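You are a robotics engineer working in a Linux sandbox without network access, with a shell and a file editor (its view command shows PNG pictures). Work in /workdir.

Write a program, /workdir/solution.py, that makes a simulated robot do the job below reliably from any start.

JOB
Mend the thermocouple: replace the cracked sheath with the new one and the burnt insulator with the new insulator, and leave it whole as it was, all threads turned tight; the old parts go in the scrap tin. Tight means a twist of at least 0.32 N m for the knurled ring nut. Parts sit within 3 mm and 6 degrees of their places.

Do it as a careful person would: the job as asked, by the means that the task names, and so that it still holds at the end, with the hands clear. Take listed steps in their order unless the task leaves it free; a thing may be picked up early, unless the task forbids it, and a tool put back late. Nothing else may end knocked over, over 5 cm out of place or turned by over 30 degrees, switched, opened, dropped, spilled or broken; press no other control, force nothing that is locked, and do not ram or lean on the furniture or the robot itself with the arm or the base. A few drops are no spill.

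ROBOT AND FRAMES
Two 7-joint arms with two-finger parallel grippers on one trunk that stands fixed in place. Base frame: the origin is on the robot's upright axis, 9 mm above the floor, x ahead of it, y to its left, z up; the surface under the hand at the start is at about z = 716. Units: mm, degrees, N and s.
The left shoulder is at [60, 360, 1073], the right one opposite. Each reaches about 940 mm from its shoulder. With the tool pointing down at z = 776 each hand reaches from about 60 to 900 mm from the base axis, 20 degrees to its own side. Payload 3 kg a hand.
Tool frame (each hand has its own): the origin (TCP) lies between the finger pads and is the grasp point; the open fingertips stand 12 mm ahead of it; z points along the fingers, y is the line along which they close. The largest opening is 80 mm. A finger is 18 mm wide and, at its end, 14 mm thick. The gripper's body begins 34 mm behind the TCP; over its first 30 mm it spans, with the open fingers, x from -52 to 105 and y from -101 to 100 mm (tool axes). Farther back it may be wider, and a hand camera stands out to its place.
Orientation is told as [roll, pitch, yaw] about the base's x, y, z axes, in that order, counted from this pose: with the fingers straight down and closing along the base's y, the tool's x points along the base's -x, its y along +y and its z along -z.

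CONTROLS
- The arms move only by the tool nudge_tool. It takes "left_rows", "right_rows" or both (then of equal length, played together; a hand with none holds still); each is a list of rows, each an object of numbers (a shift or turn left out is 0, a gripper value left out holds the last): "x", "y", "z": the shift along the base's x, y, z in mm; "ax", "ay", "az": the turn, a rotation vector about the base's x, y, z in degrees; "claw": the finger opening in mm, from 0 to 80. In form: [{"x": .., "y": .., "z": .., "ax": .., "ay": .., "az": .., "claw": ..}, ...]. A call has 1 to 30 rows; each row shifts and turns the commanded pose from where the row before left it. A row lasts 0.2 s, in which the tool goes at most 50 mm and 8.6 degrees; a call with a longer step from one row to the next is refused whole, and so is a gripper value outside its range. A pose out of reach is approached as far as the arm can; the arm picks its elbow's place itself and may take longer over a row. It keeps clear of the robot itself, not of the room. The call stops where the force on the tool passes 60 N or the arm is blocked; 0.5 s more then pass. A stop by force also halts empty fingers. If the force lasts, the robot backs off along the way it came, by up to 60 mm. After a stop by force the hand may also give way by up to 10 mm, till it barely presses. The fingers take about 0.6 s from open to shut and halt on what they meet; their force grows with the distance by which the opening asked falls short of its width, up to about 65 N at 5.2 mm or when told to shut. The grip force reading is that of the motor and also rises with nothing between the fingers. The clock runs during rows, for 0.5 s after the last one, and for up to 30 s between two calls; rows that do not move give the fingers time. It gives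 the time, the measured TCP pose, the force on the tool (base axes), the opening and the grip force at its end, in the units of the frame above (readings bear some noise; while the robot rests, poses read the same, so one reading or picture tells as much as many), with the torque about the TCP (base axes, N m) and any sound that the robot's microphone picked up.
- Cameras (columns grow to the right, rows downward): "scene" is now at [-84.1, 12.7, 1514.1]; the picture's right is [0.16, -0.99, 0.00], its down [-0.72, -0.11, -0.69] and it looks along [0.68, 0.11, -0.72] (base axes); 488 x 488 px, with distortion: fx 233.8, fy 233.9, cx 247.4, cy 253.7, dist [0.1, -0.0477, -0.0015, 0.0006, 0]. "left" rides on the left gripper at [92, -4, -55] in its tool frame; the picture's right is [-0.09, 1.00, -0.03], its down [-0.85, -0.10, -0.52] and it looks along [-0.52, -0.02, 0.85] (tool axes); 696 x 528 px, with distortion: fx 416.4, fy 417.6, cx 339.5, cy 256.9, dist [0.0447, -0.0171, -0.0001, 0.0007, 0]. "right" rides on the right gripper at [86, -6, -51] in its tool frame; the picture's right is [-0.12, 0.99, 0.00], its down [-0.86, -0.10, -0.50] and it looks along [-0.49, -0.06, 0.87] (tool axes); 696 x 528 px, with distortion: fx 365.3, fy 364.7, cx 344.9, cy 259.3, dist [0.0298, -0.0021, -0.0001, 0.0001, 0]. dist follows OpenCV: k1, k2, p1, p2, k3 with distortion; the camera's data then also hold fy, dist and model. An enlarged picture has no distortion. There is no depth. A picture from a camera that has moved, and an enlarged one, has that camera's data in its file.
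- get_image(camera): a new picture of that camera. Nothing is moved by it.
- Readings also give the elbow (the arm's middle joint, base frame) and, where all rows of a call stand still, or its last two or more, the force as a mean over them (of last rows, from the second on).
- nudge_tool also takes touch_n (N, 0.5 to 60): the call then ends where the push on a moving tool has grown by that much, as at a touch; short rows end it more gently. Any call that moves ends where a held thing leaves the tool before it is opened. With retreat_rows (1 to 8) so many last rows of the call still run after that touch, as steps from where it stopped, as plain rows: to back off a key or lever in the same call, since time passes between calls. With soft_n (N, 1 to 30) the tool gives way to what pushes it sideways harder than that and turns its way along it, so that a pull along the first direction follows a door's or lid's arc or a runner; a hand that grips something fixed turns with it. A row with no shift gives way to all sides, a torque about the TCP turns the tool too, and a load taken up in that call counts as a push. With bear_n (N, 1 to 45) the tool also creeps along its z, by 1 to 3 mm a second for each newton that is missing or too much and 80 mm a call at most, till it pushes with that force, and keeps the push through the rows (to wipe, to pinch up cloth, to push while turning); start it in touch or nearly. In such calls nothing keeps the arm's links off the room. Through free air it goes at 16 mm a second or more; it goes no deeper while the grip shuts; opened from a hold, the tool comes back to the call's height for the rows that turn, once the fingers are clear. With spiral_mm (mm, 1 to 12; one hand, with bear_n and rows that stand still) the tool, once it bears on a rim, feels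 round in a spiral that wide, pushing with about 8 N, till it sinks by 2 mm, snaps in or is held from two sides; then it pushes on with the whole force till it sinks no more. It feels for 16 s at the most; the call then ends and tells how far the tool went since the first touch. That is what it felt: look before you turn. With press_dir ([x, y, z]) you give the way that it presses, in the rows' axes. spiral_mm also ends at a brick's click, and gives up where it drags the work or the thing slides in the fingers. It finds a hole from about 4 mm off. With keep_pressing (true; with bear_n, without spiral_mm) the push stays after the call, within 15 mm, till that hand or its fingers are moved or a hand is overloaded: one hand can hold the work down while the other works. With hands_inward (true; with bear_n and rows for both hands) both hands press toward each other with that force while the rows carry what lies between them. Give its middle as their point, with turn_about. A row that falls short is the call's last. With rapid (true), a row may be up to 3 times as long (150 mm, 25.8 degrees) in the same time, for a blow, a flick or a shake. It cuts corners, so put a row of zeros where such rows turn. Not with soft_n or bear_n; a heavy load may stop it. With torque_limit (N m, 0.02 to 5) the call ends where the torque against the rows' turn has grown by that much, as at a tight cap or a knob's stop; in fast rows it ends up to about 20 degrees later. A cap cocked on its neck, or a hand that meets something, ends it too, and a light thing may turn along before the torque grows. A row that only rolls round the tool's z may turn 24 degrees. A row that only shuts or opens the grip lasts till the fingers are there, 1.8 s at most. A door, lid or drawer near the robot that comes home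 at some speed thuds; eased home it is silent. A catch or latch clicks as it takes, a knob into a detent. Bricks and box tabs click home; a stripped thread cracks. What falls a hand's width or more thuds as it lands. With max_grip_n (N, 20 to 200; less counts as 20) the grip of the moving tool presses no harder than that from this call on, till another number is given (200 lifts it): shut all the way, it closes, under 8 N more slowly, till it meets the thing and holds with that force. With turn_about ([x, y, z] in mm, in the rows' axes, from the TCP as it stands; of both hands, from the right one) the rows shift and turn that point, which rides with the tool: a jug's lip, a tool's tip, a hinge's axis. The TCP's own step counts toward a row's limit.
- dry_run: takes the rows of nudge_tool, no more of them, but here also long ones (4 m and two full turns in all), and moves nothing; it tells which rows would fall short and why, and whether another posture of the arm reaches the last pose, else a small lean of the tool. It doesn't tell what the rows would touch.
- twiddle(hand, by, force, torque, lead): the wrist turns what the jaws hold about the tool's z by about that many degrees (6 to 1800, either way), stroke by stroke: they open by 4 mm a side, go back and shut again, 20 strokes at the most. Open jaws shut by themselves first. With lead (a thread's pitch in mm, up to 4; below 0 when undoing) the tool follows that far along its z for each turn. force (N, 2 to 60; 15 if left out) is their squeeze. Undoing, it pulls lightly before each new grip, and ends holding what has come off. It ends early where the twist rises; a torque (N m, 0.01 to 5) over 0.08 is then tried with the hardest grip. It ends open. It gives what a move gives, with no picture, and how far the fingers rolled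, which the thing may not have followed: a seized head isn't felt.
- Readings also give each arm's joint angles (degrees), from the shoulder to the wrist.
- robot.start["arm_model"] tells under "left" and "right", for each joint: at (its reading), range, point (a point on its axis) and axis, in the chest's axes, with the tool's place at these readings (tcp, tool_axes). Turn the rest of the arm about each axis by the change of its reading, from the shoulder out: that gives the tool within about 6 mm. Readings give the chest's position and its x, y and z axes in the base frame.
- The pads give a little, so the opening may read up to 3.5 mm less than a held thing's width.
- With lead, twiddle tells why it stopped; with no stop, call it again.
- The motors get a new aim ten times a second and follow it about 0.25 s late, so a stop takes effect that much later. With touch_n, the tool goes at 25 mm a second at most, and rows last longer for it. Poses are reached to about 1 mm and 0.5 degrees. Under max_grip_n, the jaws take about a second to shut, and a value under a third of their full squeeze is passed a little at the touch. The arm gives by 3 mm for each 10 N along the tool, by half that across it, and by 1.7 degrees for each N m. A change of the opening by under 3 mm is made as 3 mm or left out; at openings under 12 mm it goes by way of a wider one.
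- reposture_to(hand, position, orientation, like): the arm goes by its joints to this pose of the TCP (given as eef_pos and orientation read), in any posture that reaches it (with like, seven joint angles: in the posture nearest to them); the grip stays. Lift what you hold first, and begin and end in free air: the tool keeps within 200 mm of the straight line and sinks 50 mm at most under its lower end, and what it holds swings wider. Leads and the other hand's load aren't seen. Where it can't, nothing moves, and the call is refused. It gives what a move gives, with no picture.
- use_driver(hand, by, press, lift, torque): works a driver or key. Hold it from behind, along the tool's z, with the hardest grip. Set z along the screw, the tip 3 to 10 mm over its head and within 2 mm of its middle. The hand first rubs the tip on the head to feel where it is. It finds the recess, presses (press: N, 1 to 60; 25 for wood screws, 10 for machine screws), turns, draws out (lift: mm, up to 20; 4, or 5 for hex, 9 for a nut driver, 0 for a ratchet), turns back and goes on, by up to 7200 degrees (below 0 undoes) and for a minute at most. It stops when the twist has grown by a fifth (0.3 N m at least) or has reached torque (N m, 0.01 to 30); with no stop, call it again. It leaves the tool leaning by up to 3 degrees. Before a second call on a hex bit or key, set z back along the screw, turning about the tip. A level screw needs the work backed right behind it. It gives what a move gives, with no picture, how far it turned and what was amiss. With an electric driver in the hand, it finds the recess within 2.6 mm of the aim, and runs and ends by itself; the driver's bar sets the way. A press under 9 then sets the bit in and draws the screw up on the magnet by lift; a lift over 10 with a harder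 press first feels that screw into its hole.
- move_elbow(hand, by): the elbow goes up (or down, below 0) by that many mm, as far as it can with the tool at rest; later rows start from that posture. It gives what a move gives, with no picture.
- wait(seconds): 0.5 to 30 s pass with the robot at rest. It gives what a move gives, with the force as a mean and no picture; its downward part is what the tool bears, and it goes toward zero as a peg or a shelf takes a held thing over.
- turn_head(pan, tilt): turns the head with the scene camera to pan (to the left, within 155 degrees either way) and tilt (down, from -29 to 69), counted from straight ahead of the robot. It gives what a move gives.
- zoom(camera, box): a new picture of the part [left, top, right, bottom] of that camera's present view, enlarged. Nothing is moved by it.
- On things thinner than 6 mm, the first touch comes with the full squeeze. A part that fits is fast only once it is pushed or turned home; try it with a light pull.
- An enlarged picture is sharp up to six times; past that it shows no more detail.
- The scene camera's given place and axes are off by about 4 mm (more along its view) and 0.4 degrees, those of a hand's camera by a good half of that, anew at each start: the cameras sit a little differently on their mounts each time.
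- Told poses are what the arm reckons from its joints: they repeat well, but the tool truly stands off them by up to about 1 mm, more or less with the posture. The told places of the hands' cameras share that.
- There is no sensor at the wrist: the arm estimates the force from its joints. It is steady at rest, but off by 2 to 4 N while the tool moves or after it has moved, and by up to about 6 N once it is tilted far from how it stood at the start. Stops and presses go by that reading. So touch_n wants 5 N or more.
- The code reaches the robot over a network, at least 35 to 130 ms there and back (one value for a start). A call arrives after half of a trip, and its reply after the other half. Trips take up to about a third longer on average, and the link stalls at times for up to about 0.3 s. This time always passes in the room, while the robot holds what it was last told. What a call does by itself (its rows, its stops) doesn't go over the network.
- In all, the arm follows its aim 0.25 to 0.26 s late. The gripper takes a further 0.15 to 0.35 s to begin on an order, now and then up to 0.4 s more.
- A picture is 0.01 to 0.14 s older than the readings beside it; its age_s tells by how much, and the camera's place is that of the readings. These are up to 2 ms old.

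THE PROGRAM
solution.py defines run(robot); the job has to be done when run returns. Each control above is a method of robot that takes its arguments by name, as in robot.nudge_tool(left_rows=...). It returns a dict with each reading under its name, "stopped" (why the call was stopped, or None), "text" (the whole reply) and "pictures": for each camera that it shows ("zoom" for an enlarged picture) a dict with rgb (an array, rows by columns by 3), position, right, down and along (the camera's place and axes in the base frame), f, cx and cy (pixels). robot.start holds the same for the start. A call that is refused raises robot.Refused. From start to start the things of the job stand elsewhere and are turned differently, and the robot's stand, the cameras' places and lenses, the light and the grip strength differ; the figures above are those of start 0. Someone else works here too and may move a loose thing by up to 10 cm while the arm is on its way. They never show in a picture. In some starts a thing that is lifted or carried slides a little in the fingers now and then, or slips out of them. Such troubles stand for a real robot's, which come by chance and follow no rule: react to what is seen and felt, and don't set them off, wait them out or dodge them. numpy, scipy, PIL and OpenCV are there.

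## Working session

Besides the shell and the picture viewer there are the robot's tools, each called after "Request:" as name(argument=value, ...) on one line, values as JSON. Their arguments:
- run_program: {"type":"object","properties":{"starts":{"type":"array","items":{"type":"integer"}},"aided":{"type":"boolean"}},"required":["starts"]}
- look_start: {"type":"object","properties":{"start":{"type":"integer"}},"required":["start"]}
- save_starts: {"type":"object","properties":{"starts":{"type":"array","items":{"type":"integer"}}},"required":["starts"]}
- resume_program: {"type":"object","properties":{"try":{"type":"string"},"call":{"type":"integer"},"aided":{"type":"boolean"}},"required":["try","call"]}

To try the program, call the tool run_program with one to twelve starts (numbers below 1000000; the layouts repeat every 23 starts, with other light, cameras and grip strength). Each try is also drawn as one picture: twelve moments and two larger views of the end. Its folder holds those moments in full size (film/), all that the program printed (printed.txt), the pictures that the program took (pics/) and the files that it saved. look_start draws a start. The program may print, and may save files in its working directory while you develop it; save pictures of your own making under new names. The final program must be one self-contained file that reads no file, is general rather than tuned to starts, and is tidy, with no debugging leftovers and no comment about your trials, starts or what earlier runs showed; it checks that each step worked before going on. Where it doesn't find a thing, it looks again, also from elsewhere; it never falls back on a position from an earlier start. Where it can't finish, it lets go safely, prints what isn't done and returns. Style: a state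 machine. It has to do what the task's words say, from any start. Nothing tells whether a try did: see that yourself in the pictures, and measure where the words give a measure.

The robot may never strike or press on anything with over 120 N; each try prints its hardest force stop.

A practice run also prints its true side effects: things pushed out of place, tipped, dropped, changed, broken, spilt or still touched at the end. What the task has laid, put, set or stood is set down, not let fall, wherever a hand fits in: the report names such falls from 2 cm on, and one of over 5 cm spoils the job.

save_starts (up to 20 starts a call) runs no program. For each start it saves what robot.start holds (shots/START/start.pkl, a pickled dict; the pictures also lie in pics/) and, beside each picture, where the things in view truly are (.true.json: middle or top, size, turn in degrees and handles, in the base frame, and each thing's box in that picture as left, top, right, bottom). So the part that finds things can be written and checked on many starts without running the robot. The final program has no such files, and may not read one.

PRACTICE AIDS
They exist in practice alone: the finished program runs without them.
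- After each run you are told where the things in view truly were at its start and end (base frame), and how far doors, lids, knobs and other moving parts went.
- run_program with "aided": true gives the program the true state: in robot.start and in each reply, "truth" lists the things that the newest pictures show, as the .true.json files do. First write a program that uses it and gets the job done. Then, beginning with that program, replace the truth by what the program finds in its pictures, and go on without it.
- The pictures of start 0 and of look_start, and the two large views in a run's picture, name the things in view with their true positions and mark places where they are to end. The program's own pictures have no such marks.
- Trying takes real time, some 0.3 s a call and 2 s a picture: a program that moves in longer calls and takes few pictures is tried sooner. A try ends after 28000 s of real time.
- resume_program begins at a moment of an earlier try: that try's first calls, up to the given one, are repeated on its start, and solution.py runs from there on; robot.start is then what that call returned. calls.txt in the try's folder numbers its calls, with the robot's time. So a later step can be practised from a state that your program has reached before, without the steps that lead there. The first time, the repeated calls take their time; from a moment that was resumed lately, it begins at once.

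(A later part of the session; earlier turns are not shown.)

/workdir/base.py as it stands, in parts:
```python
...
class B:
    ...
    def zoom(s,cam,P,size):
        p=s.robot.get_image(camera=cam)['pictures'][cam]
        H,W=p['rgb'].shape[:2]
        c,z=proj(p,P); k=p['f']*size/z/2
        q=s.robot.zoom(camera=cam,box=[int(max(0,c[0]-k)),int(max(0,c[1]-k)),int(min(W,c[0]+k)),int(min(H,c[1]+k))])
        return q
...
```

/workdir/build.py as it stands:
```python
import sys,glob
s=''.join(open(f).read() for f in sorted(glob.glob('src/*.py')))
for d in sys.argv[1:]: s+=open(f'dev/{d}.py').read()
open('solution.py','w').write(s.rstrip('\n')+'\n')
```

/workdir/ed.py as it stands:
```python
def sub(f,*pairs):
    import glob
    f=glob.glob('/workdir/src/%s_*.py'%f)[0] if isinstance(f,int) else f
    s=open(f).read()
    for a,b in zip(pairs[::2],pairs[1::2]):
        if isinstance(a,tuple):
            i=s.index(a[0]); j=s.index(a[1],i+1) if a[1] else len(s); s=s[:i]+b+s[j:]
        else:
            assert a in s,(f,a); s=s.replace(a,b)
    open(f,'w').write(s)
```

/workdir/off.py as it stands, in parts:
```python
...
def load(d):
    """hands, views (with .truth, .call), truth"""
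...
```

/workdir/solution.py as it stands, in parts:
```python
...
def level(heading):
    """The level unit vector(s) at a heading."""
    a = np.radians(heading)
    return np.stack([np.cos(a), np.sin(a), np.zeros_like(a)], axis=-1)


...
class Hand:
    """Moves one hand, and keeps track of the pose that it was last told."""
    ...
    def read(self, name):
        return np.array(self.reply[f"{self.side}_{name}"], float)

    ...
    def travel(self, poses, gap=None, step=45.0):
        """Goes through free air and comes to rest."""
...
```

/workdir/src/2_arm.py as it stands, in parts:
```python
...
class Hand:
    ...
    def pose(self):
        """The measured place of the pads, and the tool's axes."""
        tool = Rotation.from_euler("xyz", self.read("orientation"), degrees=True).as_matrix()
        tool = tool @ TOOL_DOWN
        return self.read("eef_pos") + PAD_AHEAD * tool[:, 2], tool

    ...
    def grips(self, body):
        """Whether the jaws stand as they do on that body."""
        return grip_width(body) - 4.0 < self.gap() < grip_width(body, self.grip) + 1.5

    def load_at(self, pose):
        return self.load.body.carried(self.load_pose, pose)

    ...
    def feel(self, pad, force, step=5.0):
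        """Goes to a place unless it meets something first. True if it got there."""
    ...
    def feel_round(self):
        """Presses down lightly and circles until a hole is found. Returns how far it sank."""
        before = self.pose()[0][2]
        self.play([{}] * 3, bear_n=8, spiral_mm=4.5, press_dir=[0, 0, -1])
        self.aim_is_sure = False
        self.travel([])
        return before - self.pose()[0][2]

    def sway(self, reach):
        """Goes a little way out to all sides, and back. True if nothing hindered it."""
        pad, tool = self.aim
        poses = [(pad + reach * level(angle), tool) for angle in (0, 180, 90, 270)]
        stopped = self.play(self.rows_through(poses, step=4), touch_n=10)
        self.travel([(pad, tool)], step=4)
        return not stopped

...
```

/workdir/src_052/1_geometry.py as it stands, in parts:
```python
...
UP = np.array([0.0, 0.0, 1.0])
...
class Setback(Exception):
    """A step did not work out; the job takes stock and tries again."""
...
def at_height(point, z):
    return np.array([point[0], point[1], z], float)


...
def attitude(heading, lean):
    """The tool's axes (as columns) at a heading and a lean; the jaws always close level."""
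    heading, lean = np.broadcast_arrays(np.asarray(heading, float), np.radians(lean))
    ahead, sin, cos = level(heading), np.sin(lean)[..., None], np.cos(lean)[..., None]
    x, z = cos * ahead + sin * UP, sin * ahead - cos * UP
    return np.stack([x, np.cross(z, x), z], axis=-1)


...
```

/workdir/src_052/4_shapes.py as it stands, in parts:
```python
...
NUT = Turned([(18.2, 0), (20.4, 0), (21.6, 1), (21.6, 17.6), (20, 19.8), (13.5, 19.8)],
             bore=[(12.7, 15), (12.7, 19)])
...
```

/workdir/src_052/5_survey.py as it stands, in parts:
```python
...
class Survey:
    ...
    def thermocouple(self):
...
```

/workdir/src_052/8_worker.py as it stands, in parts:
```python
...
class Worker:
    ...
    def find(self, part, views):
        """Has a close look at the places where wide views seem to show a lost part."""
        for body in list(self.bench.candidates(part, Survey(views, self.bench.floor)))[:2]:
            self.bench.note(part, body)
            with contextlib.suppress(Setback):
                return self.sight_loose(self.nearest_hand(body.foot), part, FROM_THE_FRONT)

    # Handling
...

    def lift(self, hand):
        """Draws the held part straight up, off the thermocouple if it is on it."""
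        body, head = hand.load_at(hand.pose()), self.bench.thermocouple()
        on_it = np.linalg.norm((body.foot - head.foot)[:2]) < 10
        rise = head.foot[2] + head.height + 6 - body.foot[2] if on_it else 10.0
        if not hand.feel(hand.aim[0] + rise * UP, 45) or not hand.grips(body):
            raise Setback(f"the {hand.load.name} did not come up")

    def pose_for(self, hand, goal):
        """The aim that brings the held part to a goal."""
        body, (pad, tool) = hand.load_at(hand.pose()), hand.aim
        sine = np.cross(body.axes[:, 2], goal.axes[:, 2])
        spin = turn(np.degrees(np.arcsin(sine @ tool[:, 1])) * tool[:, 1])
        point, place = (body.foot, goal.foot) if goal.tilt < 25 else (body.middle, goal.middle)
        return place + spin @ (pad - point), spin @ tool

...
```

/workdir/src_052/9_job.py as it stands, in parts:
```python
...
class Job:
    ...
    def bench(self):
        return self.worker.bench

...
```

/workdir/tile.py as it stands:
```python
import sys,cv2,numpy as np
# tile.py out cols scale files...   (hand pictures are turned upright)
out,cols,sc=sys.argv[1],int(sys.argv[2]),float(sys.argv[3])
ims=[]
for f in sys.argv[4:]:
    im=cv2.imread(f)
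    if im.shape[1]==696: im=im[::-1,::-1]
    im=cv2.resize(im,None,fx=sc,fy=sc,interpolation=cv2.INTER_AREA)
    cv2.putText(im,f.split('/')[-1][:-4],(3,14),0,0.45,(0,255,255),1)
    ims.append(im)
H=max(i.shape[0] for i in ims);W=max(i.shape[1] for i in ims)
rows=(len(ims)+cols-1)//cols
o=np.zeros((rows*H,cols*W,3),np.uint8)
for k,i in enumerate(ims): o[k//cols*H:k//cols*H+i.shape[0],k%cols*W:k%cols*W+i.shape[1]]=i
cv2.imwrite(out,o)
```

Request:
resume_program(try="052_start429", call=230, aided=true)

```text
start 429: the program ran to its end; ended at 868 s after 278 calls; force stops 0; side effects: probe nut is still touched; picture: runs/058_start429/film.png
truly, at the start (base frame, mm): insulator middle [753.0, 153.0, 734.0], turned 11.0 degrees; sheath middle [687.0, 0.0, 768.0], turned 118.0 degrees; knurled ring nut middle [760.0, 35.0, 780.0], turned -83.0 degrees; cracked sheath middle [760.0, 35.0, 826.0], turned -83.0 degrees; scrap tin top [791.0, -255.0, 726.0], turned -110.0 degrees
truly, at the end (base frame, mm): sheath middle [687.0, 0.0, 768.0], turned 118.0 degrees; knurled ring nut middle [763.0, 37.0, 856.0], turned -80.0 degrees; cracked sheath middle [761.0, 36.0, 827.0], turned -9.0 degrees; scrap tin top [791.0, -255.0, 726.0], turned -110.0 degrees; leaflet middle [1017.0, -72.0, 851.0], turned -97.0 degrees; peg board middle [675.0, 295.0, 737.0], turned -79.0 degrees; scrap tin middle [791.0, -255.0, 737.0], turned -110.0 degrees
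1.5/0 top 32 True 0; 1.5/200 top 32 True 0; 1.5/225 top 33 True 0; 1.5/325 top 32 True 0; 2.2/75 top 32 True 0; 2.2/150 top 32 True 0; 2.2/250 top 32 True 0; 2.2/275 top 32 True 0; 3/0 top 0 True 0; 3/25 top 0 True 0; 3/75 top 31 False 23; 3/100 top 16 True 1; 3/125 top 26 False 24; 3/150 top 32 False 20; 3/175 top 28 False 0; 3/200 top 0 False 1
```

```bash
cd /workdir && P=runs/058_start429/pics; F=$(ls $P/*_zoom.png | sort -t/ -k4 -n); ./py tile.py v/t.jpg 4 0.5 $(echo "$F" | sed -n '2p;3p;40p;50p') $(echo "$F" | tail -22 | sed -n '1p;5p;12p;20p')
```

```text
(no output)
```

View /workdir/v/t.jpg

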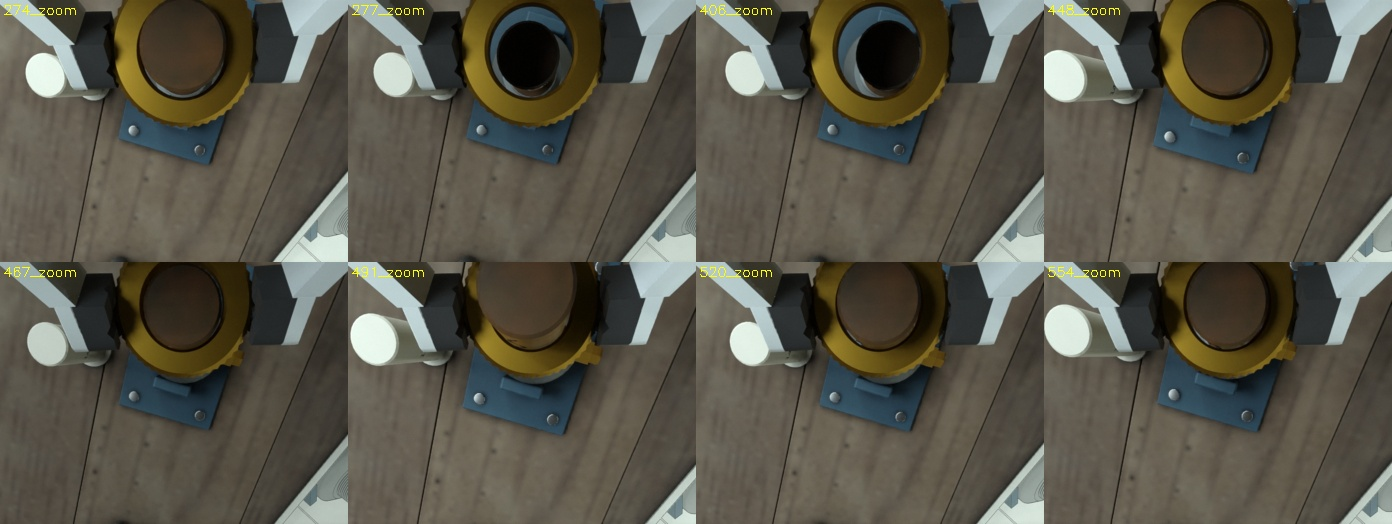

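```bash
cd /workdir; cat src/7_planner.py
```

```text
# ----------------------------------------------------------------------------- planning

HEADINGS = np.arange(0.0, 360, 15)
JAW_ROOM = 14.0  # how much wider than a part the jaws open
HEADROOM = 122.0  # no loose thing is taller, wherever it may have got to
LIFT = 105.0  # how far a hand must be able to rise from any grip
ROCK = 8.0  # a part that is let go on its rim, tilted by this much, rocks flat by itself


@dataclass(frozen=True)
class Grip:
    """A way to hold a part. To get it out of a corner, the jaws may shove it as they shut."""
    lean: float  # the hand's lean when the part is upright
    depth: float  # of the gripped point, under the part's top
    offset: tuple = (0.0, 0.0, 0.0)  # from that point to the pads, in tool axes
    cost: float = 0.0
    skew: float = 0.0  # how far the jaws turn a lying part
    sweep: float = 0.0  # how far they shift it

    @property
    def shoves(self):
        return bool(self.skew or self.sweep)

    def opening(self, body):
        """How wide the jaws are as they come down round a part."""
        return min(grip_width(body, self) + JAW_ROOM + 2 * abs(self.sweep), 80.0)


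@dataclass(frozen=True, eq=False)
class Stance:
    """A pose of a hand with the arm's posture for it, and the body that it is meant for."""
    cost: float
    pad: np.ndarray = None
    tool: np.ndarray = None
    q: np.ndarray = None
    body: Body = None


@dataclass(frozen=True, eq=False)
class Leg:
    """One move of a part by one hand."""
    cost: float
    hand: Hand = None
    grip: Grip = None
    take: Stance = None
    put: Stance = None
    is_last: bool = True


NUT_GRIP = Grip(50, 5.5)  # slanted so that the sheath passes between the palm and the camera
HOLDS = {  # depth, offset and cost of the other grips
    NUT: [(6, (0, 0, 0), 1.0), (13, (0, 0, 0), 1.5)],
    SHEATH: [(13, (0, 0, 0), 0.0), (15, (0, 0, -4), 0.5), (32, (0, 0, -3), 1.0),
             (50, (0, 0, -3), 1.5), (66, (0, 0, -3), 2.5)],
    INSULATOR: [(6, (0, 0, 0), 0.0), (10, (0, 0, -5), 0.8), (10, (0, 0, -6.5), 1.5),
                (5, (4.5, 0, 0), 1.6), (5, (-4.5, 0, 0), 1.6)]}
LEANS = (-15, 15, 22, 30, 42, 52, 60, 72, 82, 92, 105, 120, 135, 150, 180, -50, -70, -90, -110)


@functools.cache
def grips_for(shape, best_lean=0.0):
    """The ways to hold a part, the plainest first."""
    straight = 6 if shape is SHEATH else 0  # a sheath may cling to pads that lie flat along it
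    grips = [Grip(lean, depth, offset, cost + abs(lean - best_lean) / 50)
             for lean in (straight, *LEANS) for depth, offset, cost in HOLDS[shape]]
    for lean in (0, 13, -13, 20, -20, 28, -28):
        if shape is SHEATH:
            grips += [Grip(92 + lean, depth, (0, 0, -2), 9 + (skew / 12) ** 2, skew)
                      for depth in (12, 70) for skew in (-45, -30, -15, 15, 30, 45)]
        elif shape is INSULATOR:
            grips += [Grip(lean, 10, (0, 0, -1), 9.0, 0, sweep) for sweep in (-27, 27)]
            grips += [Grip(90 + lean, 11.7, (0, 0, -2.5 - abs(lean) / 10), 6 + abs(sweep) / 6,
                           skew, sweep)
                      for skew in range(-80, 91, 10) for sweep in (-21, 0, 21) if skew or sweep]
    grips = [grip for grip in grips if fits_in_hand(shape, grip)]
    return [NUT_GRIP] * (shape is NUT) + sorted(grips, key=lambda grip: grip.cost)


def fits_in_hand(shape, grip):
    """Whether a part, even a large one, is clear of the palm in that grip."""
    skin = 1.1 * (shape.skin() - shape.height * UP) + grip.depth * UP
    skin = skin @ attitude(0, grip.lean) - grip.offset
    return not any(((skin > np.subtract(low, 3)) & (skin < np.add(high, 3))).all(axis=1).any()
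                   for low, high in HAND_BOXES)


def grip_width(body, grip=NUT_GRIP):
    """How wide a part is between the jaws, at the most."""
    width = 2 * GRIPPED_RADIUS[body.shapes[0]] * body.size[0]
    return min(np.hypot(width, body.height), 60) if grip.skew else width


def grip_poses(body, grip):
    """The poses of a hand that holds a body in a grip, each with the body as it counts then."""
    ends, headings = [body], HEADINGS
    if 5 < body.tilt < 175:
        headings = bearing(body.axes[:, 2]) + np.array([0.0, 180.0])
    if body.shapes[0] is INSULATOR and body.tilt > 45:
        ends.append(body.changed(np.pad(180 * UP, 3)))
    if grip.shoves and (grip.lean > 45) != (45 < body.tilt < 135):
        return
    for end in ends:
        axis = end.axes[:, 2]
        leans = wrap(grip.lean - np.degrees(np.arctan2(level(headings) @ axis, axis[2])))
        for tool in attitude(headings, leans)[(leans > -36) & (leans < 95)]:
            pad = end.foot + (end.height - grip.depth) * axis + tool @ grip.offset
            skewed = turn(grip.skew * UP) @ tool if grip.skew else tool
            pose = pad + grip.sweep * skewed[:, 1], skewed
            yield *pose, end.carried((pad, tool), pose)


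def cheapest(options):
    return min(options, key=lambda option: option.cost)


class Planner:
    """Chooses hands, grips and viewpoints for one part, with the bench as it is now."""

    def __init__(self, bench, hands, part=None):
        self.bench, self.hands, self.part = bench, hands, part
        self.relief = Relief(bench, part)
        self._stances = {}

    def arm_cost(self, hand, pads, tools, q, lift):
        """How awkward postures are, also once the hand has risen, and how low the wrist is."""
        risen, reached = hand.chain.solve(pads + lift * UP, tools, q)
        clear = (self.relief.depths(hand.chain.wrist_skin(q), 11) < 0).all(axis=1)
        strain = np.maximum(hand.chain.strain(q), hand.chain.strain(risen))
        return np.where(reached & clear, strain, np.inf)

    def best(self, hand, pads, tools, costs, lift):
        """The index, cost and posture of the best of some poses, counting the arm's part."""
        best = 0, np.inf, None
        for some in np.split(np.argsort(costs), range(48, len(costs), 48)):
            some = some[costs[some] < best[1] - 0.3]
            if not len(some):
                break
            q, strain = hand.chain.postures(pads[some], tools[some])
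            total = costs[some] + np.abs(q - hand.posture()).max(axis=1) / 300 \
                + np.maximum(strain, self.arm_cost(hand, pads[some], tools[some], q, lift))
            if total.min() < best[1]:
                best = some[total.argmin()], total.min(), q[total.argmin()]
        return best

    def stance(self, hand, bodies, grip):
        """The best way for a hand to hold any one of some bodies in a grip."""
        key = hand, bodies, grip
        if key not in self._stances:
            self._stances[key] = Stance(np.inf)
            poses = [pose for body in bodies for pose in grip_poses(body, grip)
                     if hand.chain.may_reach(*pose[:2])]
            if poses:
                pads, tools, ends = map(np.array, zip(*poses))
                body = bodies[0]
                sunk = pick(self.relief.ground, cells(body.middle)) - body.skin()[:, 2].min()
                skin = hand_points(grip_width(body), grip.opening(body))
                skin = placed(skin, pads + np.clip(sunk, 0, 4) * UP, tools)
                k, cost, q = self.best(hand, pads, tools, self.relief.crowding(skin), LIFT)
                self._stances[key] = Stance(cost, pads[k], tools[k], q, ends[k])
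        return self._stances[key]

    def leg(self, source, goals, grips, hands):
        """The best single move from a body to any one of the goals."""
        best = Leg(np.inf)
        for grip, hand in itertools.product(grips, hands):
            cost = grip.cost + (0.6 if hand.is_parked else 0.0)
            if cost + 1.0 < best.cost:
                take = self.stance(hand, (source,), grip)
                if cost + take.cost < best.cost:
                    put = self.stance(hand, tuple(goals), grip)
                    best = cheapest([best, Leg(cost + take.cost + put.cost, hand, grip, take, put)])
        return best

    def next_leg(self, goals, last_grips=None, last_hands=None):
        """The move that brings the part to a goal, or to a place where it is gripped anew."""
        grips, stopovers = grips_for(self.part.shape), list(self.stopovers())
        plain = [grip for grip in grips if not grip.shoves]

        @functools.cache
        def first_leg(source, most_tilt):
            best = self.leg(source, goals, last_grips or plain, last_hands or self.hands)
            may_shove = source is self.part.body and self.part.where is not Where.MOUNTED
            for tried, (stop, poses) in enumerate(stopovers):
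                if best.cost > 10 + tried / 2 and stop.tilt < most_tilt:
                    leg = self.leg(source, poses, grips if may_shove else plain, self.hands)
                    if leg.cost + 4 < best.cost:
                        cost = leg.cost + 4 + first_leg(stop, stop.tilt - 45).cost
                        best = cheapest([best, replace(leg, cost=cost, is_last=False)])
            return best

        leg = first_leg(self.part.body, self.part.body.tilt + 45)
        if not np.isfinite(leg.cost):
            raise Setback(f"no hand has a way to move the {self.part.name}")
        return leg

    def stopovers(self):
        """Ways for the part to rest on free spots, each with the poses to let go of it in."""
        spots, side = self.bench.free_spots(self.part, 6), ON_ITS_SIDE[self.part.shape]
        for body in spots:
            yield body, (body,)
        for body in spots[:3]:
            yield body, tuple(resting(body, heading, ROCK, body.foot) for heading in HEADINGS)
        for body, heading in itertools.product(spots, range(0, 360, 60)):
            tilts = (side, side + ROCK) if self.part.shape is NUT else (side,)
            poses = tuple(resting(body, heading, tilt, body.foot) for tilt in tilts)
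            yield poses[0], poses
        for body in spots[:2] * (self.part.shape is not INSULATOR):
            body = resting(body, 0, 180, body.foot)
            yield body, (body,)

    def viewpoint(self, hand, point, distance, like=None, unlike=()):
        """A stance to look at a point from, in an attitude like one or unlike some others."""
        tools = attitude(HEADINGS[:, None], np.array([-15, 5, 30, 50])).reshape(-1, 3, 3)
        costs = np.zeros(len(tools))
        if len(unlike):
            apart = [np.linalg.norm(tools - other, axis=1).mean(axis=1) for other in unlike]
            costs = 8 - 4 * np.min(apart, axis=0)
        elif like is not None:
            tools = np.vstack([tools, [like]])
            costs = np.sqrt(np.linalg.norm(turn_between(tools, like), axis=1) / 10)
        farther = np.repeat([0, 35, 90], len(tools))
        tools, costs = np.vstack([tools] * 3), np.tile(costs, 3) + farther / 50
        pads = hand.camera.standpoint(point, tools, distance + farther)
        costs += 5 * self.relief.crowding(placed(hand.skin(), pads, tools))
        costs += 6 * self.relief.screens(point, pads + tools @ hand.camera.place)
        k, cost, q = self.best(hand, pads, tools, costs, 30)
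        return Stance(cost, pads[k], tools[k], q)

    def route(self, hand, pad, tool, q):
        """Poses that lead a hand, evenly in its joints and over all things, to above a pose."""
        q = hand.chain.solve(pad[None], tool[None], q[None])[0][0]
        count = int(np.abs(q - hand.posture()).max()) + 2
        postures = np.linspace(hand.posture(), q, count)
        pads, tools, _, _ = hand.chain.forward(postures)
        pads += np.linspace(hand.aim[0] - pads[0], pad - pads[-1], count)
        tools[0], tools[-1] = hand.aim[1], tool
        skin = np.hstack([placed(hand.skin(), pads, tools), hand.chain.wrist_skin(postures)])
        cruise = (pads[:, 2] + self.relief.depths(skin, 24).max(axis=1)).max()
        if np.linalg.norm((pads[-1] - pads[0])[:2]) > 70:
            hanging = (pads[:, 2] - skin[..., 2].min(axis=1)).max()
            cruise = max(cruise, self.bench.floor + HEADROOM + hanging)
        pads[:, 2] = np.maximum(pads[:, 2], cruise)
        shifts = np.linalg.norm(np.diff(pads, axis=0), axis=1)
        turns = np.linalg.norm(turn_between(tools[:-1], tools[1:]), axis=1)
        rows = np.cumsum(np.maximum(shifts / 32, turns / 6.5))
        kept = [0, 0, *np.flatnonzero(np.diff(np.floor(rows))) + 1, -1, -1]
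        return list(zip(pads[kept], tools[kept]))

    def stroke(self, nut):
        """The best arc for turning the nut: a leg from its clockwise end, and its length."""
        width, starts, arcs = grip_width(nut), np.arange(0.0, 360, 5), []
        pads = np.tile(nut.foot + (nut.height - NUT_GRIP.depth) * UP, (len(starts), 1))
        tools = attitude(starts, NUT_GRIP.lean)
        crowding = self.relief.crowding(placed(hand_points(width + JAW_ROOM), pads, tools))
        for hand in self.hands:
            first, worst = hand.chain.postures(pads, tools)
            q = first
            for steps in range(21):
                turned = np.roll(tools, -steps, axis=0)
                q, reached = hand.chain.solve(pads, turned, q)
                cost = 2 * self.arm_cost(hand, pads, turned, q, LIFT) + np.roll(crowding, -steps)
                worst = np.maximum(worst, np.where(reached & (q[:, 5] > 17), cost, np.inf))
                k = worst.argmin()
                if steps >= 7:
                    ends = (Stance(0, pads[k], tool[k], posture[k], nut)
                            for tool, posture in ((tools, first), (turned, q)))
                    arcs.append(Leg(worst[k] + 20 / steps, hand, NUT_GRIP, *ends))
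        return cheapest(arcs)
```

```bash
cd /workdir && cat src/6_bench.py
```

```text
# ----------------------------------------------------------------------------- the bench

class Where(Enum):
    MOUNTED = auto()
    LOOSE = auto()
    HELD = auto()
    SCRAPPED = auto()
    LOST = auto()


@dataclass(eq=False)
class Part:
    name: str
    shape: Turned
    cue: object
    where: Where
    body: Body = None
    seat: float = SEAT  # the height of its foot on the thermocouple
    hang: float = 0.0  # how far over that it has stuck

    @property
    def is_seated(self):
        return self.where is Where.MOUNTED and not self.hang


class Bench:
    """What is known of the things on the bench."""

    def __init__(self, head, top, leaflet):
        self.head, self.backdrop = replace(head, shapes=(HEAD, WIRE)), np.zeros(top.shape)
        if leaflet is not None:
            start, end = leaflet
            along = unit(end - start)
            behind, aside = ((CHART - start[:2]) @ way[:2] for way in (np.cross(along, UP), along))
            within = (aside > 0) & (aside < np.linalg.norm(end - start))
            self.backdrop = within * np.clip(1.8 * behind, 0, 300)
        self.top = top & (self.backdrop == 0)
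        self.plate = self.board = self.tin = None
        self.parts = []

    @property
    def floor(self):
        return self.head.foot[2]

    @property
    def scale(self):
        return self.head.size[0]

    def seated(self, part):
        return replace(self.head, shapes=(part.shape,)).shifted(part.seat * self.scale * UP)

    def thermocouple(self, without=None):
        """The head with all that is mounted on it."""
        mounted = [raised(part.shape, part.seat + part.hang) for part in self.parts
                   if part.where is Where.MOUNTED and part is not without]
        return replace(self.head, shapes=(HEAD, WIRE, *mounted))

    def lying_about(self, without=None):
        return [part.body for part in self.parts
                if part.where in (Where.LOOSE, Where.SCRAPPED) and part is not without]

    def note(self, part, body):
        """Notes that a part lies or stands there."""
        in_tin = (np.abs(self.tin.local(body.middle)[:2]) < TIN.half[:2]).all()
        part.body, part.where = body, Where.SCRAPPED if in_tin else Where.LOOSE

    def note_tin(self, tin):
        """Notes where the tin is now; what lies in it has gone along."""
        for part in self.parts:
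            if part.where is Where.SCRAPPED:
                part.body = part.body.shifted(tin.foot - self.tin.foot)
        self.tin = tin

    def ground(self):
        """Charts the height at which a part would rest."""
        chart = np.full(self.top.shape, self.floor, np.float32)
        for body in (self.plate, self.board):
            if body:
                paint(chart, body.skin(), self.floor + body.shapes[0].height * body.size[2])
        if self.tin:
            paint(chart, self.tin.skin(), self.floor + TIN_FLOOR)
        return chart

    def heights(self, without=None):
        """Charts how high things stand; those whose place is less sure are drawn larger."""
        chart = self.ground()
        if self.tin:
            rim = cv2.convexHull(np.round(cells(self.tin.skin())).astype(np.int32))
            cv2.polylines(chart, [rim], True, self.floor + self.tin.height + 3, int(10 / CELL))
        turned = [self.thermocouple(without), replace(self.head, shapes=(CLAMPS,))]
        turned += [replace(self.board, shapes=PEGS)] if self.board else []
        pieces = [body.world(piece) for body in turned + self.lying_about(without)
                  for shape in body.shapes for piece in shape.pieces()]
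        for piece in sorted(pieces, key=lambda piece: piece[:, 2].max()):
            paint(chart, piece, piece[:, 2].max())
        return np.maximum(chart, self.floor + self.backdrop).astype(np.float32)

    def candidates(self, part, survey):
        """Where wide views seem to show a lost part, away from things whose places are known."""
        others = [body.changed(np.pad([0.2, 0.2, 0.03], (6, 0))) for body in self.lying_about()]
        screens, ground = [self.thermocouple(), *others], np.where(self.top, self.ground(), np.inf)
        for body in screens:
            paint(ground, body.skin(), np.inf)
        for body, score in survey.parts(part.shape, self.scale, part.cue, ground, screens):
            if score > 0.08 and np.isfinite(pick(ground, cells(body.middle))):
                paint(ground, body.skin(), np.inf)
                yield body

    def free_spots(self, part, count):
        """Poses for a part on the bare bench, near the thermocouple but not in the way."""
        bare = self.top & (self.heights(part) < self.floor + 1)
        room, inland = room_within(bare), room_within(self.top)
        away = np.linalg.norm(CHART - self.head.foot[:2], axis=2)
        fits = (room > part.body.radius + 22) & (inland > 80) & (away > 105 + part.body.height)
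        merit = 200 + np.minimum(room, 75) - 0.15 * away - 0.05 * (CHART[..., 0] - 600)
        return tuple(standing([part.shape], at_height(spot, self.floor), self.scale)
                     for spot in peaks(merit * fits, count, 90))

    def room_in_tin(self, part):
        """Poses for a part on the tin's floor, clear of what is in it. Only a short part stands."""
        heights, floor = self.heights(part), self.floor + TIN_FLOOR
        room = room_within(heights < floor + 0.5)
        upright, poses = standing([part.shape], self.tin.foot, self.scale), []
        places = [(0, -22), (0, 22)]  # whichever part comes first leaves one end free
        if part.shape is INSULATOR:
            is_first = all(other.where is not Where.SCRAPPED for other in self.parts)
            places = itertools.product(range(-26, 27, 13), range(-48, 49, 96 if is_first else 16))
        for place in places:
            spot = at_height(self.tin.world(at_height(place, 0)), floor)
            if part.shape is SHEATH or part.body.tilt > 45:
                poses += [resting(upright, heading, ON_ITS_SIDE[part.shape], spot)
                          for heading in range(0, 360, 15)]
            else:
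                poses.append(replace(upright, foot=spot))
        spare = np.array([pick(room, cells(pose.skin())).min() for pose in poses])
        return tuple(itertools.compress(poses, spare > min(0.5 * spare.max(), 12)))


def room_within(region):
    """Charts how far it is to the edge of a region."""
    return cv2.distanceTransform(region.astype(np.uint8), cv2.DIST_L2, 5) * CELL


def paint(chart, points, value):
    """Fills in the ground under some points."""
    hull = cv2.convexHull(np.round(16 * cells(points)).astype(np.int32))
    cv2.fillConvexPoly(chart, hull, float(value), shift=4)


class Relief:
    """The heights of things, swollen by several margins, to tell how near points come to them."""
    MARGINS = (0, 2, 5, 11, 24)
    WEIGHTS = (0.35, 0.12, 0.03)  # of the three wide margins
    LAST_RESORT = 25.0  # the cost of passing within the narrow one

    def __init__(self, bench, without=None):
        heights, ground = bench.heights(without), bench.ground()
        self.ground = ground
        standing_up = np.where(heights > ground + 0.5, heights, 0)
        self.layers = np.dstack([
            np.maximum(cv2.dilate(standing_up, disc(margin)) + margin,
                       cv2.dilate(ground, disc(margin)) + min(margin, 1.5))
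            for margin in self.MARGINS])

    def depths(self, points, margin=None):
        """How far points lie under the relief swollen by one margin, or by each."""
        depths = pick(self.layers, cells(points)) - points[..., 2:]
        return depths if margin is None else depths[..., self.MARGINS.index(margin)]

    def crowding(self, points):
        """A cost for each set of points; infinite where one of them would touch."""
        counts = (self.depths(points) > 0).sum(axis=-2)
        costs = self.LAST_RESORT * (counts[:, 1] > 0) + np.sqrt(counts[:, 2:]) @ self.WEIGHTS
        return np.where(counts[:, 0] > 0, np.inf, costs)

    def screens(self, point, eyes):
        """From which eyes something stands in the way of a point."""
        sight = point + unit(eyes - point)[:, None] * np.arange(25.0, 220, 3)[:, None]
        return (self.depths(sight, 5) > 0).any(axis=1)


def disc(radius):
    return cv2.getStructuringElement(cv2.MORPH_ELLIPSE, (2 * int(radius / CELL) + 1,) * 2)


def placed(points, pads, tools):
    """Points given in tool axes, at each of many poses."""
    return pads[:, None].astype(np.float32) + points @ np.swapaxes(tools, 1, 2).astype(np.float32)
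```

```bash
cd /workdir && cat > /tmp/e.py <<'EOF'
from ed import sub
sub(8, ('    def lift(self, hand):', '    def pose_for('), '''    def lift(self, hand):
        """Draws the held part straight up, off the thermocouple if it is on it.
        The sheath's tip may catch in the nut; it slides back when the nut is swayed."""
        body, head = hand.load_at(hand.pose()), self.bench.thermocouple()
        on_it = np.linalg.norm((body.foot - head.foot)[:2]) < 10
        rise = head.foot[2] + head.height + 6 - body.foot[2] if on_it else 10.0
        for way in (rise, 6.0, 2.0, 2.0):
            if not hand.feel(hand.aim[0] + way * UP, 45) or not hand.grips(body):
                break
            if not (on_it and hand.load.shape is NUT) or hand.sway(9):
                return
        raise Setback(f"the {hand.load.name} did not come up freely")

''')
EOF
./py /tmp/e.py; ./lg 046_start21 190 215 230; ./py show.py 046_start21 200 214 insulator,cracked | cut -c1-200
```

```text
 #192 stroke(105.00) -> (55.28, None) [770.3 -33.7 785.2] gap 41.9 F[-1.5 2.8 1.2] T[-0.24, -0.16, 0.1] err[-0 0.1 -0.2] q[13 70 3 53 52 69 64]
 #194 comes_off() -> False [770.3 -33.7 785.2] gap 41.9 F[-1.2 2.5 0.2] T[-0.26, -0.13, 0.08] err[0 0.1 -0.2] q[13 70 3 54 52 68 64]
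 #198 stroke(105.00) -> (54.98, None) [770.2 -33.8 785.4] gap 41.9 F[-2 2.6 1.1] T[-0.3, -0.02, 0.08] err[-0.3 0.2 -0.3] q[13 70 4 54 51 69 64]
 #199 comes_off() -> True [770.2 -33.8 785.4] gap 41.9 F[-1.4 2.8 -0.9] T[-0.32, -0.14, 0.03] err[-0.2 0.3 -0.5] q[13 69 4 54 51 68 64]
DROPS {6: 55.642006940636975, 5: 94.47495562872052, 1: 57.73722024980502}
 #202 sight_load(right) in tool: top [3 -0.2 -3.1] axis lean 48.9 y -0.0 m[0.76, 0.63, 0.76]
 #207 set_down(right) goal B([672 -384 735] tilt 0.0@76) dz 0.2 m[0.76, 0.63, 0.76]
== SCRAP_SHEATH #207 t=382 cpu=20
 #207 next_leg((28 items), None, None) -> Leg(6.7 right (92, 15, (0, 0, -4)) S(2.8 [767 -31 860] h-30/l92.0 q[36 60 2 79 -110 79 -39]) -> S(1.5 [769 -230 755] h105/l-0.5 q[8 55 3 81 -4 44 88]) True)
 #212 take(<cracked sheath HELD>) gap 21.9 F[4.7 -2.9 -6.4] T[-0.17, -0.34, -0.12] err[-0.5 0.2 0.5] q[43 61 -7 78 -103 74 -38] wrist 45
Setback while putting the cracked sheath into the tin: TEST dropped cracked sheath from 58
== RECOVER #215 t=406 cpu=22
200 nudge_tool r 19 rows sum [ 0.   0.  92.2  0.   0.   0. ] claw [] {'touch_n': 45}
     t370 [771.0, -36.9, 897.6] [0.0, 50.1, -75.1] F[-1.1, 2.0, -0.6] T[-0.15, -0.19, -0.03] gap 41.9 
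201 nudge_tool r 19 rows sum [ -98.3 -350.3 -101.6    0.     0.     0. ] claw [] {}
     t375 [672.8, -387.3, 796.1] [0.0, 49.8, -74.8] F[-1.7, 2.2, -0.6] T[-0.19, -0.24, 0.13] gap 41.9 
202 zoom {'camera': 'right', 'box': [174, 266, 519, 528]}
        insulator [571.0, 205.0, 758.0] [15.0, 15.0, 22.0]
        cracked sheath [770.0, -33.0, 832.0] [30.0, 29.0, 86.0]
203 nudge_tool r 2 rows sum [ 0.   1.2 -8.8 -0.9 -0.2  0. ] claw [] {}
     t376 [672.7, -385.9, 787.0] [-0.3, 49.3, -75.1] F[-2.0, 2.5, -0.3] T[-0.28, -0.15, 0.03] gap 41.9 
204 nudge_tool r 6 rows sum [  0.   0. -27.   0.   0.   0.] claw [] {'touch_n': 8}
     t378 [673.1, -385.1, 760.4] [-0.2, 49.3, -75.0] F[-0.8, 2.6, -0.9] T[-0.24, -0.12, 0.18] gap 41.9 
205 nudge_tool r 12 rows sum [  0.   0. -18.   0.   0.   0.] claw [] {'touch_n': 6}
     t380 [672.9, -385.4, 751.4] [-0.3, 49.3, -75.0] F[-0.9, 3.1, 0.8] T[-0.33, -0.07, -0.06] gap 41.9 stopped in row 9 (right hand): the force on the tool changed by as muc
206 nudge_tool r 1 rows sum [0 0 0 0 0 0] claw [56.13270104866231] {}
     t381 [672.9, -385.4, 751.4] [-0.3, 49.3, -75.0] F[-0.8, 3.2, 0.7] T[-0.33, -0.08, -0.06] gap 55.9 
207 nudge_tool r 3 rows sum [ 0.  0. 20.  0.  0.  0.] claw [] {}
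     t382 [672.8, -385.4, 771.3] [-0.2, 49.3, -75.0] F[-1.6, 2.8, -1.4] T[-0.2, -0.01, -0.04] gap 55.9 
208 nudge_tool r 30 rows sum [ 34.  105.2 180.5 -42.8   4.2 148.1] claw [] {}
     t391 [707.2, -280.6, 951.8] [-35.3, 51.1, 50.8] F[5.9, -0.7, -4.5] T[-0.22, 0.27, -0.64] gap 55.9 
209 nudge_tool r 16 rows sum [ 57.  250.6 -51.6 -40.6   2.   61.8] claw [] {}
     t395 [763.3, -29.7, 900.5] [-172.5, 88.2, -22.9] F[3.6, -2.7, -7.2] T[-0.1, -0.55, -0.13] gap 55.9 
210 nudge_tool r 1 rows sum [0 0 0 0 0 0] claw [37.211997336994514] {}
     t396 [763.3, -29.8, 900.5] [-172.6, 88.2, -23.0] F[3.6, -2.6, -7.2] T[-0.1, -0.55, -0.14] gap 37.0 
211 nudge_tool r 9 rows sum [  0.    0.  -40.1   0.    0.    0. ] claw [] {'touch_n': 8}
     t399 [763.3, -29.4, 860.6] [-172.2, 88.1, -22.6] F[4.7, -2.9, -6.2] T[-0.17, -0.34, -0.12] gap 37.0 
212 nudge_tool r 1 rows sum [0 0 0 0 0 0] claw [0.0] {}
     t400 [763.3, -29.4, 860.6] [-171.2, 88.2, -21.6] F[4.7, -2.9, -6.4] T[-0.17, -0.34, -0.12] gap 21.9 
213 nudge_tool r 12 rows sum [ 0.   0.  57.7  0.   0.   0. ] claw [] {'touch_n': 45}
     t403 [763.8, -29.8, 917.6] [-172.1, 88.2, -22.5] F[5.4, -2.4, -8.6] T[-0.23, -0.57, -0.22] gap 21.9 
214 nudge_tool r 2 rows sum [0 0 0 0 0 0] claw [26.9] {}
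     t405 [763.8, -29.8, 917.5] [-172.7, 88.2, -23.1] F[5.4, -2.6, -8.4] T[-0.23, -0.55, -0.21] gap 27.0 
```

```bash
cd /workdir; ./py show.py 046_start21 215 262 insulator,cracked | cut -c1-170 | grep -v "571.0, 205" | sed -n 1,140p | grep -A3 -n "touch_n\|claw \[0" | head -70
cat > dev/probe.py <<'EOF'


def run(robot):
    np.set_printoptions(precision=1, suppress=True, linewidth=200)
    h = Hand.__new__(Hand); h.robot, h.side, h.reply = robot, 'right', robot.start
    h.aim, h.aim_is_sure = h.pose(), True
    def z():
        out = {}
        for r in (robot.get_image(camera='right'), robot.get_image(camera='scene')):
            for t in r['truth']:
                if 'insulator' in t['name'] and abs(t['centre'][1] + 33) < 20: out[int(t['centre'][2])] = 1
        return sorted(out)
    p0, tool = h.aim
    for r, a in [(0, 0)] + [(r, a) for r in (2, 3.5) for a in range(0, 360, 45)]:
        off = r * level(a)
        h.travel([(p0 + 3 * UP, tool), (p0 + off + 3 * UP, tool)], step=5)
        h.feel(p0 + off + 62 * UP, 45); s = '%s/%s %s F%s' % (r, a, z(), h.read('wrist_force')[:2])
        print(s)
        h.travel([(p0 + 62 * UP, tool)])
        if not h.feel(p0 + 3 * UP, 10): print('stuck', h.aim[0] - p0); return
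EOF
python build.py probe
```

```text
7:218 nudge_tool r 1 rows sum [0 0 0 0 0 0] claw [0.0] {}
8-     t408 [763.8, -30.2, 938.2] [-172.1, 88.2, -22.5] F[4.6, -2.6, -7.2] T[-0.1, -0.43, -0.22] gap 0.0 
9-219 nudge_tool r 1 rows sum [0 0 0 0 0 0] claw [30.0] {}
10-     t409 [763.8, -30.2, 938.2] [-172.1, 88.2, -22.5] F[4.5, -2.6, -7.2] T[-0.11, -0.42, -0.23] gap 30.0 
--
58:244 nudge_tool r 9 rows sum [  0.    0.  -40.4   0.    0.    0. ] claw [] {'touch_n': 8}
59-     t468 [762.9, -33.8, 860.1] [-176.1, 88.2, 3.6] F[2.2, -1.8, -4.7] T[0.36, -0.42, 0.11] gap 37.0 
60:245 nudge_tool r 1 rows sum [0 0 0 0 0 0] claw [0.0] {}
61-     t469 [762.9, -33.8, 860.2] [-176.9, 88.2, 2.8] F[2.2, -1.8, -4.5] T[0.34, -0.43, 0.11] gap 21.9 
62:246 nudge_tool r 17 rows sum [ 0.   0.  81.6  0.   0.   0. ] claw [] {'touch_n': 45}
63-     t473 [762.9, -33.7, 941.6] [-176.5, 88.2, 3.2] F[2.2, -1.5, -6.7] T[0.25, -0.4, 0.16] gap 21.9 
64-247 nudge_tool r 30 rows sum [ -10.4 -185.2   23.   127.4  -22.  -123.1] claw [] {}
65-     t480 [752.6, -218.7, 964.3] [-23.2, -18.3, -18.7] F[2.9, -2.7, -6.8] T[-0.02, 0.0, -0.21] gap 21.9  SOUND thud, thud
--
79:254 nudge_tool r 6 rows sum [  0.   0. -27.   0.   0.   0.] claw [] {'touch_n': 8}
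80-     t490 [770.1, -231.8, 766.0] [0.1, -0.7, -74.8] F[0.2, 1.2, -2.0] T[-0.33, -0.08, 0.22] gap 21.9 
81:255 nudge_tool r 13 rows sum [  0.   0. -18.   0.   0.   0.] claw [] {'touch_n': 6}
82-     t493 [771.2, -231.1, 756.0] [0.3, -0.8, -74.9] F[-1.5, 0.4, -2.2] T[-0.07, -0.24, 0.11] gap 21.9 stopped in row 11 (right hand): the force on the tool changed by as 
83-256 nudge_tool r 1 rows sum [0 0 0 0 0 0] claw [37.211997336994514] {}
84-     t494 [770.1, -231.1, 755.8] [0.3, -0.8, -74.9] F[-1.3, 0.0, -2.3] T[-0.02, -0.25, 0.11] gap 36.7 
```

Request:
resume_program(try="046_start21", call=212, aided=true)

```text
start 21: the program ran to its end; ended at 424 s after 18 calls; force stops 0; side effects: probe sheath old is still touched; picture: runs/059_start21/film.png
truly, at the start (base frame, mm): insulator middle [571.0, 205.0, 758.0], turned 74.0 degrees; sheath middle [629.0, 164.0, 790.0], turned 108.0 degrees; knurled ring nut middle [770.0, -33.0, 789.0], turned -87.0 degrees; cracked sheath middle [770.0, -33.0, 832.0], turned -87.0 degrees; scrap tin top [772.0, -237.0, 738.0], turned -78.0 degrees; scrap tin middle [772.0, -237.0, 749.0], turned -78.0 degrees; peg board middle [631.0, 171.0, 749.0], turned -80.0 degrees
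truly, at the end (base frame, mm): insulator middle [571.0, 205.0, 758.0], turned 74.0 degrees; sheath middle [629.0, 164.0, 790.0], turned 108.0 degrees; knurled ring nut middle [672.0, -382.0, 744.0], turned -17.0 degrees; cracked sheath middle [771.0, -33.0, 873.0], turned -87.0 degrees; scrap tin top [772.0, -237.0, 738.0], turned -78.0 degrees; leaflet middle [966.0, 19.0, 871.0], turned -88.0 degrees; scrap tin middle [772.0, -237.0, 749.0], turned -78.0 degrees; peg board middle [631.0, 171.0, 749.0], turned -80.0 degrees
0/0 [] F[ 4.6 -2.1]
2/0 [] F[ 4.3 -1.4]
2/45 [] F[ 5.3 -2.2]
stuck [ 0.   0.  41.2]
```

```bash
cd /workdir; P=runs/059_start21/pics; ls $P/*.png; ./py tile.py v/t.jpg 3 0.7 $(ls $P/*_right.png)
```

```text
runs/059_start21/pics/253_right.png
runs/059_start21/pics/254_scene.png
runs/059_start21/pics/259_right.png
runs/059_start21/pics/260_scene.png
runs/059_start21/pics/265_right.png
runs/059_start21/pics/266_scene.png
```

View /workdir/v/t.jpg

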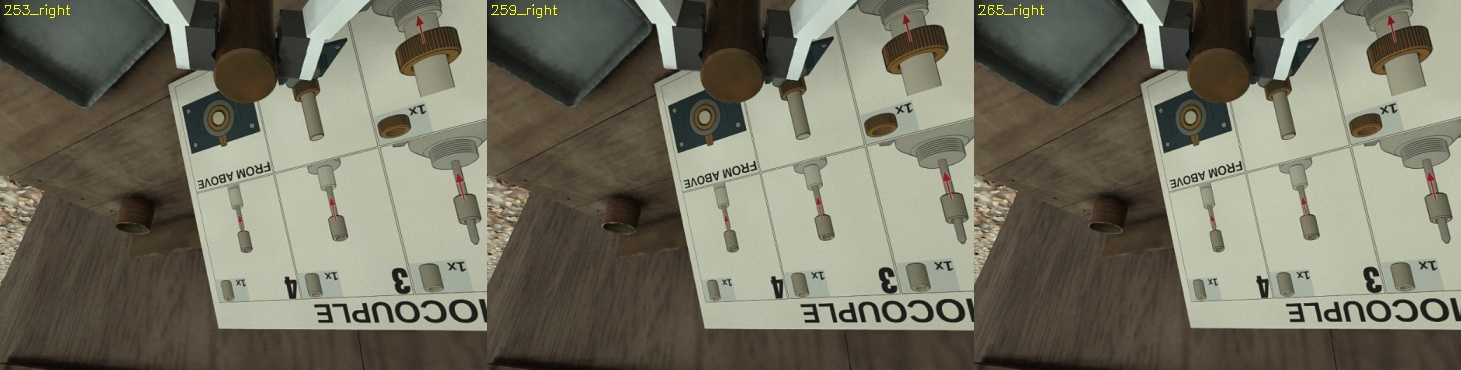

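```bash
cd /workdir && cat > dev/probe.py <<'EOF'


def run(robot):
    np.set_printoptions(precision=1, suppress=True, linewidth=200)
    def mk(side):
        h = Hand.__new__(Hand); h.robot, h.side, h.reply = robot, side, robot.start
        h.aim, h.aim_is_sure = h.pose(), True
        return h
    h, l = mk('right'), mk('left')
    l.travel([(np.array([600, 400, 1110.]), attitude(140, 0)), (np.array([840, 150, 1070.]), attitude(68, -15))])
    def z():
        r = robot.zoom(camera='left', box=[250, 170, 450, 370])
        return sorted(int(t['centre'][2]) for t in r['truth'] if 'insulator' in t['name'] and abs(t['centre'][1] + 33) < 20)
    p0, tool = h.aim
    for r, a in [(0, 0)] + [(r, a) for r in (2, 3.5) for a in range(0, 360, 45)]:
        off = r * level(a)
        h.travel([(p0 + 3 * UP, tool), (p0 + off + 3 * UP, tool)], step=5)
        h.feel(p0 + off + 62 * UP, 45); s = '%s/%s %s F%s' % (r, a, z(), h.read('wrist_force')[:2])
        h.sway(2.5); s += ' sway %s' % z()
        h.travel([(p0 + 62 * UP, tool)])
        for _ in range(4):
            if h.feel(at_height(h.aim[0], p0[2] + 3), 10): break
            s += ' stop %.0f' % (h.aim[0][2] - p0[2]); h.feel_round()
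        else: print(s, 'stuck'); return
        print(s)
EOF
python build.py probe
```

```text
(no output)
```

Request:
resume_program(try="046_start21", call=212, aided=true)

```text
start 21: the program crashed; ended at 404 s after 1 calls; force stops 0; side effects: probe sheath old is still touched; picture: runs/060_start21/film.png
truly, at the start (base frame, mm): insulator middle [571.0, 205.0, 758.0], turned 74.0 degrees; sheath middle [629.0, 164.0, 790.0], turned 108.0 degrees; knurled ring nut middle [770.0, -33.0, 789.0], turned -87.0 degrees; cracked sheath middle [770.0, -33.0, 832.0], turned -87.0 degrees; scrap tin top [772.0, -237.0, 738.0], turned -78.0 degrees; scrap tin middle [772.0, -237.0, 749.0], turned -78.0 degrees; peg board middle [631.0, 171.0, 749.0], turned -80.0 degrees
truly, at the end (base frame, mm): insulator middle [571.0, 205.0, 758.0], turned 74.0 degrees; sheath middle [629.0, 164.0, 790.0], turned 108.0 degrees; knurled ring nut middle [672.0, -382.0, 744.0], turned -17.0 degrees; cracked sheath middle [770.0, -33.0, 832.0], turned -87.0 degrees; scrap tin top [772.0, -237.0, 738.0], turned -78.0 degrees; leaflet middle [966.0, 19.0, 871.0], turned -88.0 degrees; scrap tin middle [772.0, -237.0, 749.0], turned -78.0 degrees; peg board middle [631.0, 171.0, 749.0], turned -80.0 degrees
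Traceback (most recent call last):
  File "solution.py", line 2298, in run
    l.travel([(np.array([600, 400, 1110.]), attitude(140, 0)), (np.array([840, 150, 1070.]), attitude(68, -15))])
    ~~~~~~~~^^^^^^^^^^^^^^^^^^^^^^^^^^^^^^^^^^^^^^^^^^^^^^^^^^^^^^^^^^^^^^^^^^^^^^^^^^^^^^^^^^^^^^^^^^^^^^^^^^^^^
  File "solution.py", line 268, in travel
    raise Setback(f"the {self.side} hand fell {miss:.0f} mm short")
<run_path>.Setback: the left hand fell 42 mm short
```

```bash
cd /workdir && cat > /tmp/e.py <<'EOF'
from ed import sub
sub('/workdir/dev/probe.py', '''    l.travel([(np.array([600, 400, 1110.]), attitude(140, 0)), (np.array([840, 150, 1070.]), attitude(68, -15))])''',
'''    with contextlib.suppress(Setback):
        l.travel([(np.array([600, 400, 1110.]), attitude(140, 0)), (np.array([830, 190, 1070.]), attitude(72, -15))])
    print(l.pose()[0])''', "box=[250, 170, 450, 370]", "box=[200, 120, 500, 420]")
EOF
./py /tmp/e.py; python build.py probe
```

```text
(no output)
```

Request:
resume_program(try="046_start21", call=212, aided=true)

```text
start 21: the program ran to its end; ended at 649 s after 158 calls; force stops 0; side effects: probe sheath old is still touched; picture: runs/061_start21/film.png
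truly, at the start (base frame, mm): insulator middle [571.0, 205.0, 758.0], turned 74.0 degrees; sheath middle [629.0, 164.0, 790.0], turned 108.0 degrees; knurled ring nut middle [770.0, -33.0, 789.0], turned -87.0 degrees; cracked sheath middle [770.0, -33.0, 832.0], turned -87.0 degrees; scrap tin top [772.0, -237.0, 738.0], turned -78.0 degrees; scrap tin middle [772.0, -237.0, 749.0], turned -78.0 degrees; peg board middle [631.0, 171.0, 749.0], turned -80.0 degrees
truly, at the end (base frame, mm): insulator middle [771.0, -33.0, 799.0], turned -83.0 degrees; sheath middle [629.0, 164.0, 790.0], turned 108.0 degrees; knurled ring nut middle [672.0, -382.0, 744.0], turned -17.0 degrees; cracked sheath middle [771.0, -32.0, 834.0], turned -87.0 degrees; burnt insulator middle [771.0, -33.0, 822.0], turned -89.0 degrees; scrap tin top [772.0, -237.0, 738.0], turned -78.0 degrees; leaflet middle [966.0, 19.0, 871.0], turned -88.0 degrees; scrap tin middle [772.0, -237.0, 749.0], turned -78.0 degrees; peg board middle [631.0, 171.0, 749.0], turned -80.0 degrees
[ 815.7  202.  1071.9]
0/0 [800, 822, 844] F[ 5.5 -2.1] sway [799, 822, 844]
2/0 [799, 822, 844] F[ 4.8 -2.6] sway [799, 822, 844]
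2/45 [799, 822, 844] F[ 5.6 -2.2] sway [799, 822, 844]
2/90 [799, 822, 844] F[ 4.6 -2.2] sway [800, 822, 844]
2/135 [799, 822, 844] F[ 5.5 -1.7] sway [800, 822, 844]
2/180 [799, 822, 844] F[ 4.  -1.8] sway [799, 822, 844]
2/225 [799, 822, 844] F[ 5.8 -2.3] sway [799, 822, 844]
2/270 [799, 822, 844] F[ 5.  -1.5] sway [799, 822, 844]
2/315 [800, 822] F[ 4.3 -1.8] sway [799, 822, 844] stop 61
3.5/0 [800, 822] F[ 4.5 -2.6] sway [800, 822] stop 13
3.5/45 [800, 822, 845] F[-1.6 -7.6] sway [800, 822, 845] stop 53 stop 43
3.5/90 [800, 842] F[ 4.9 -7.5] sway [800, 822] stop 40
3.5/135 [800, 822] F[ 7.7 -5.4] sway [800, 822]
3.5/180 [800] F[ 7.9 -0.6] sway [800, 822]
3.5/225 [800] F[6.9 1.9] sway [800]
3.5/270 [800, 822] F[4.3 3.2] sway [800, 822] stop 47
3.5/315 [800, 822] F[ 4.5 -1.2] sway [800, 822] stop 28
```

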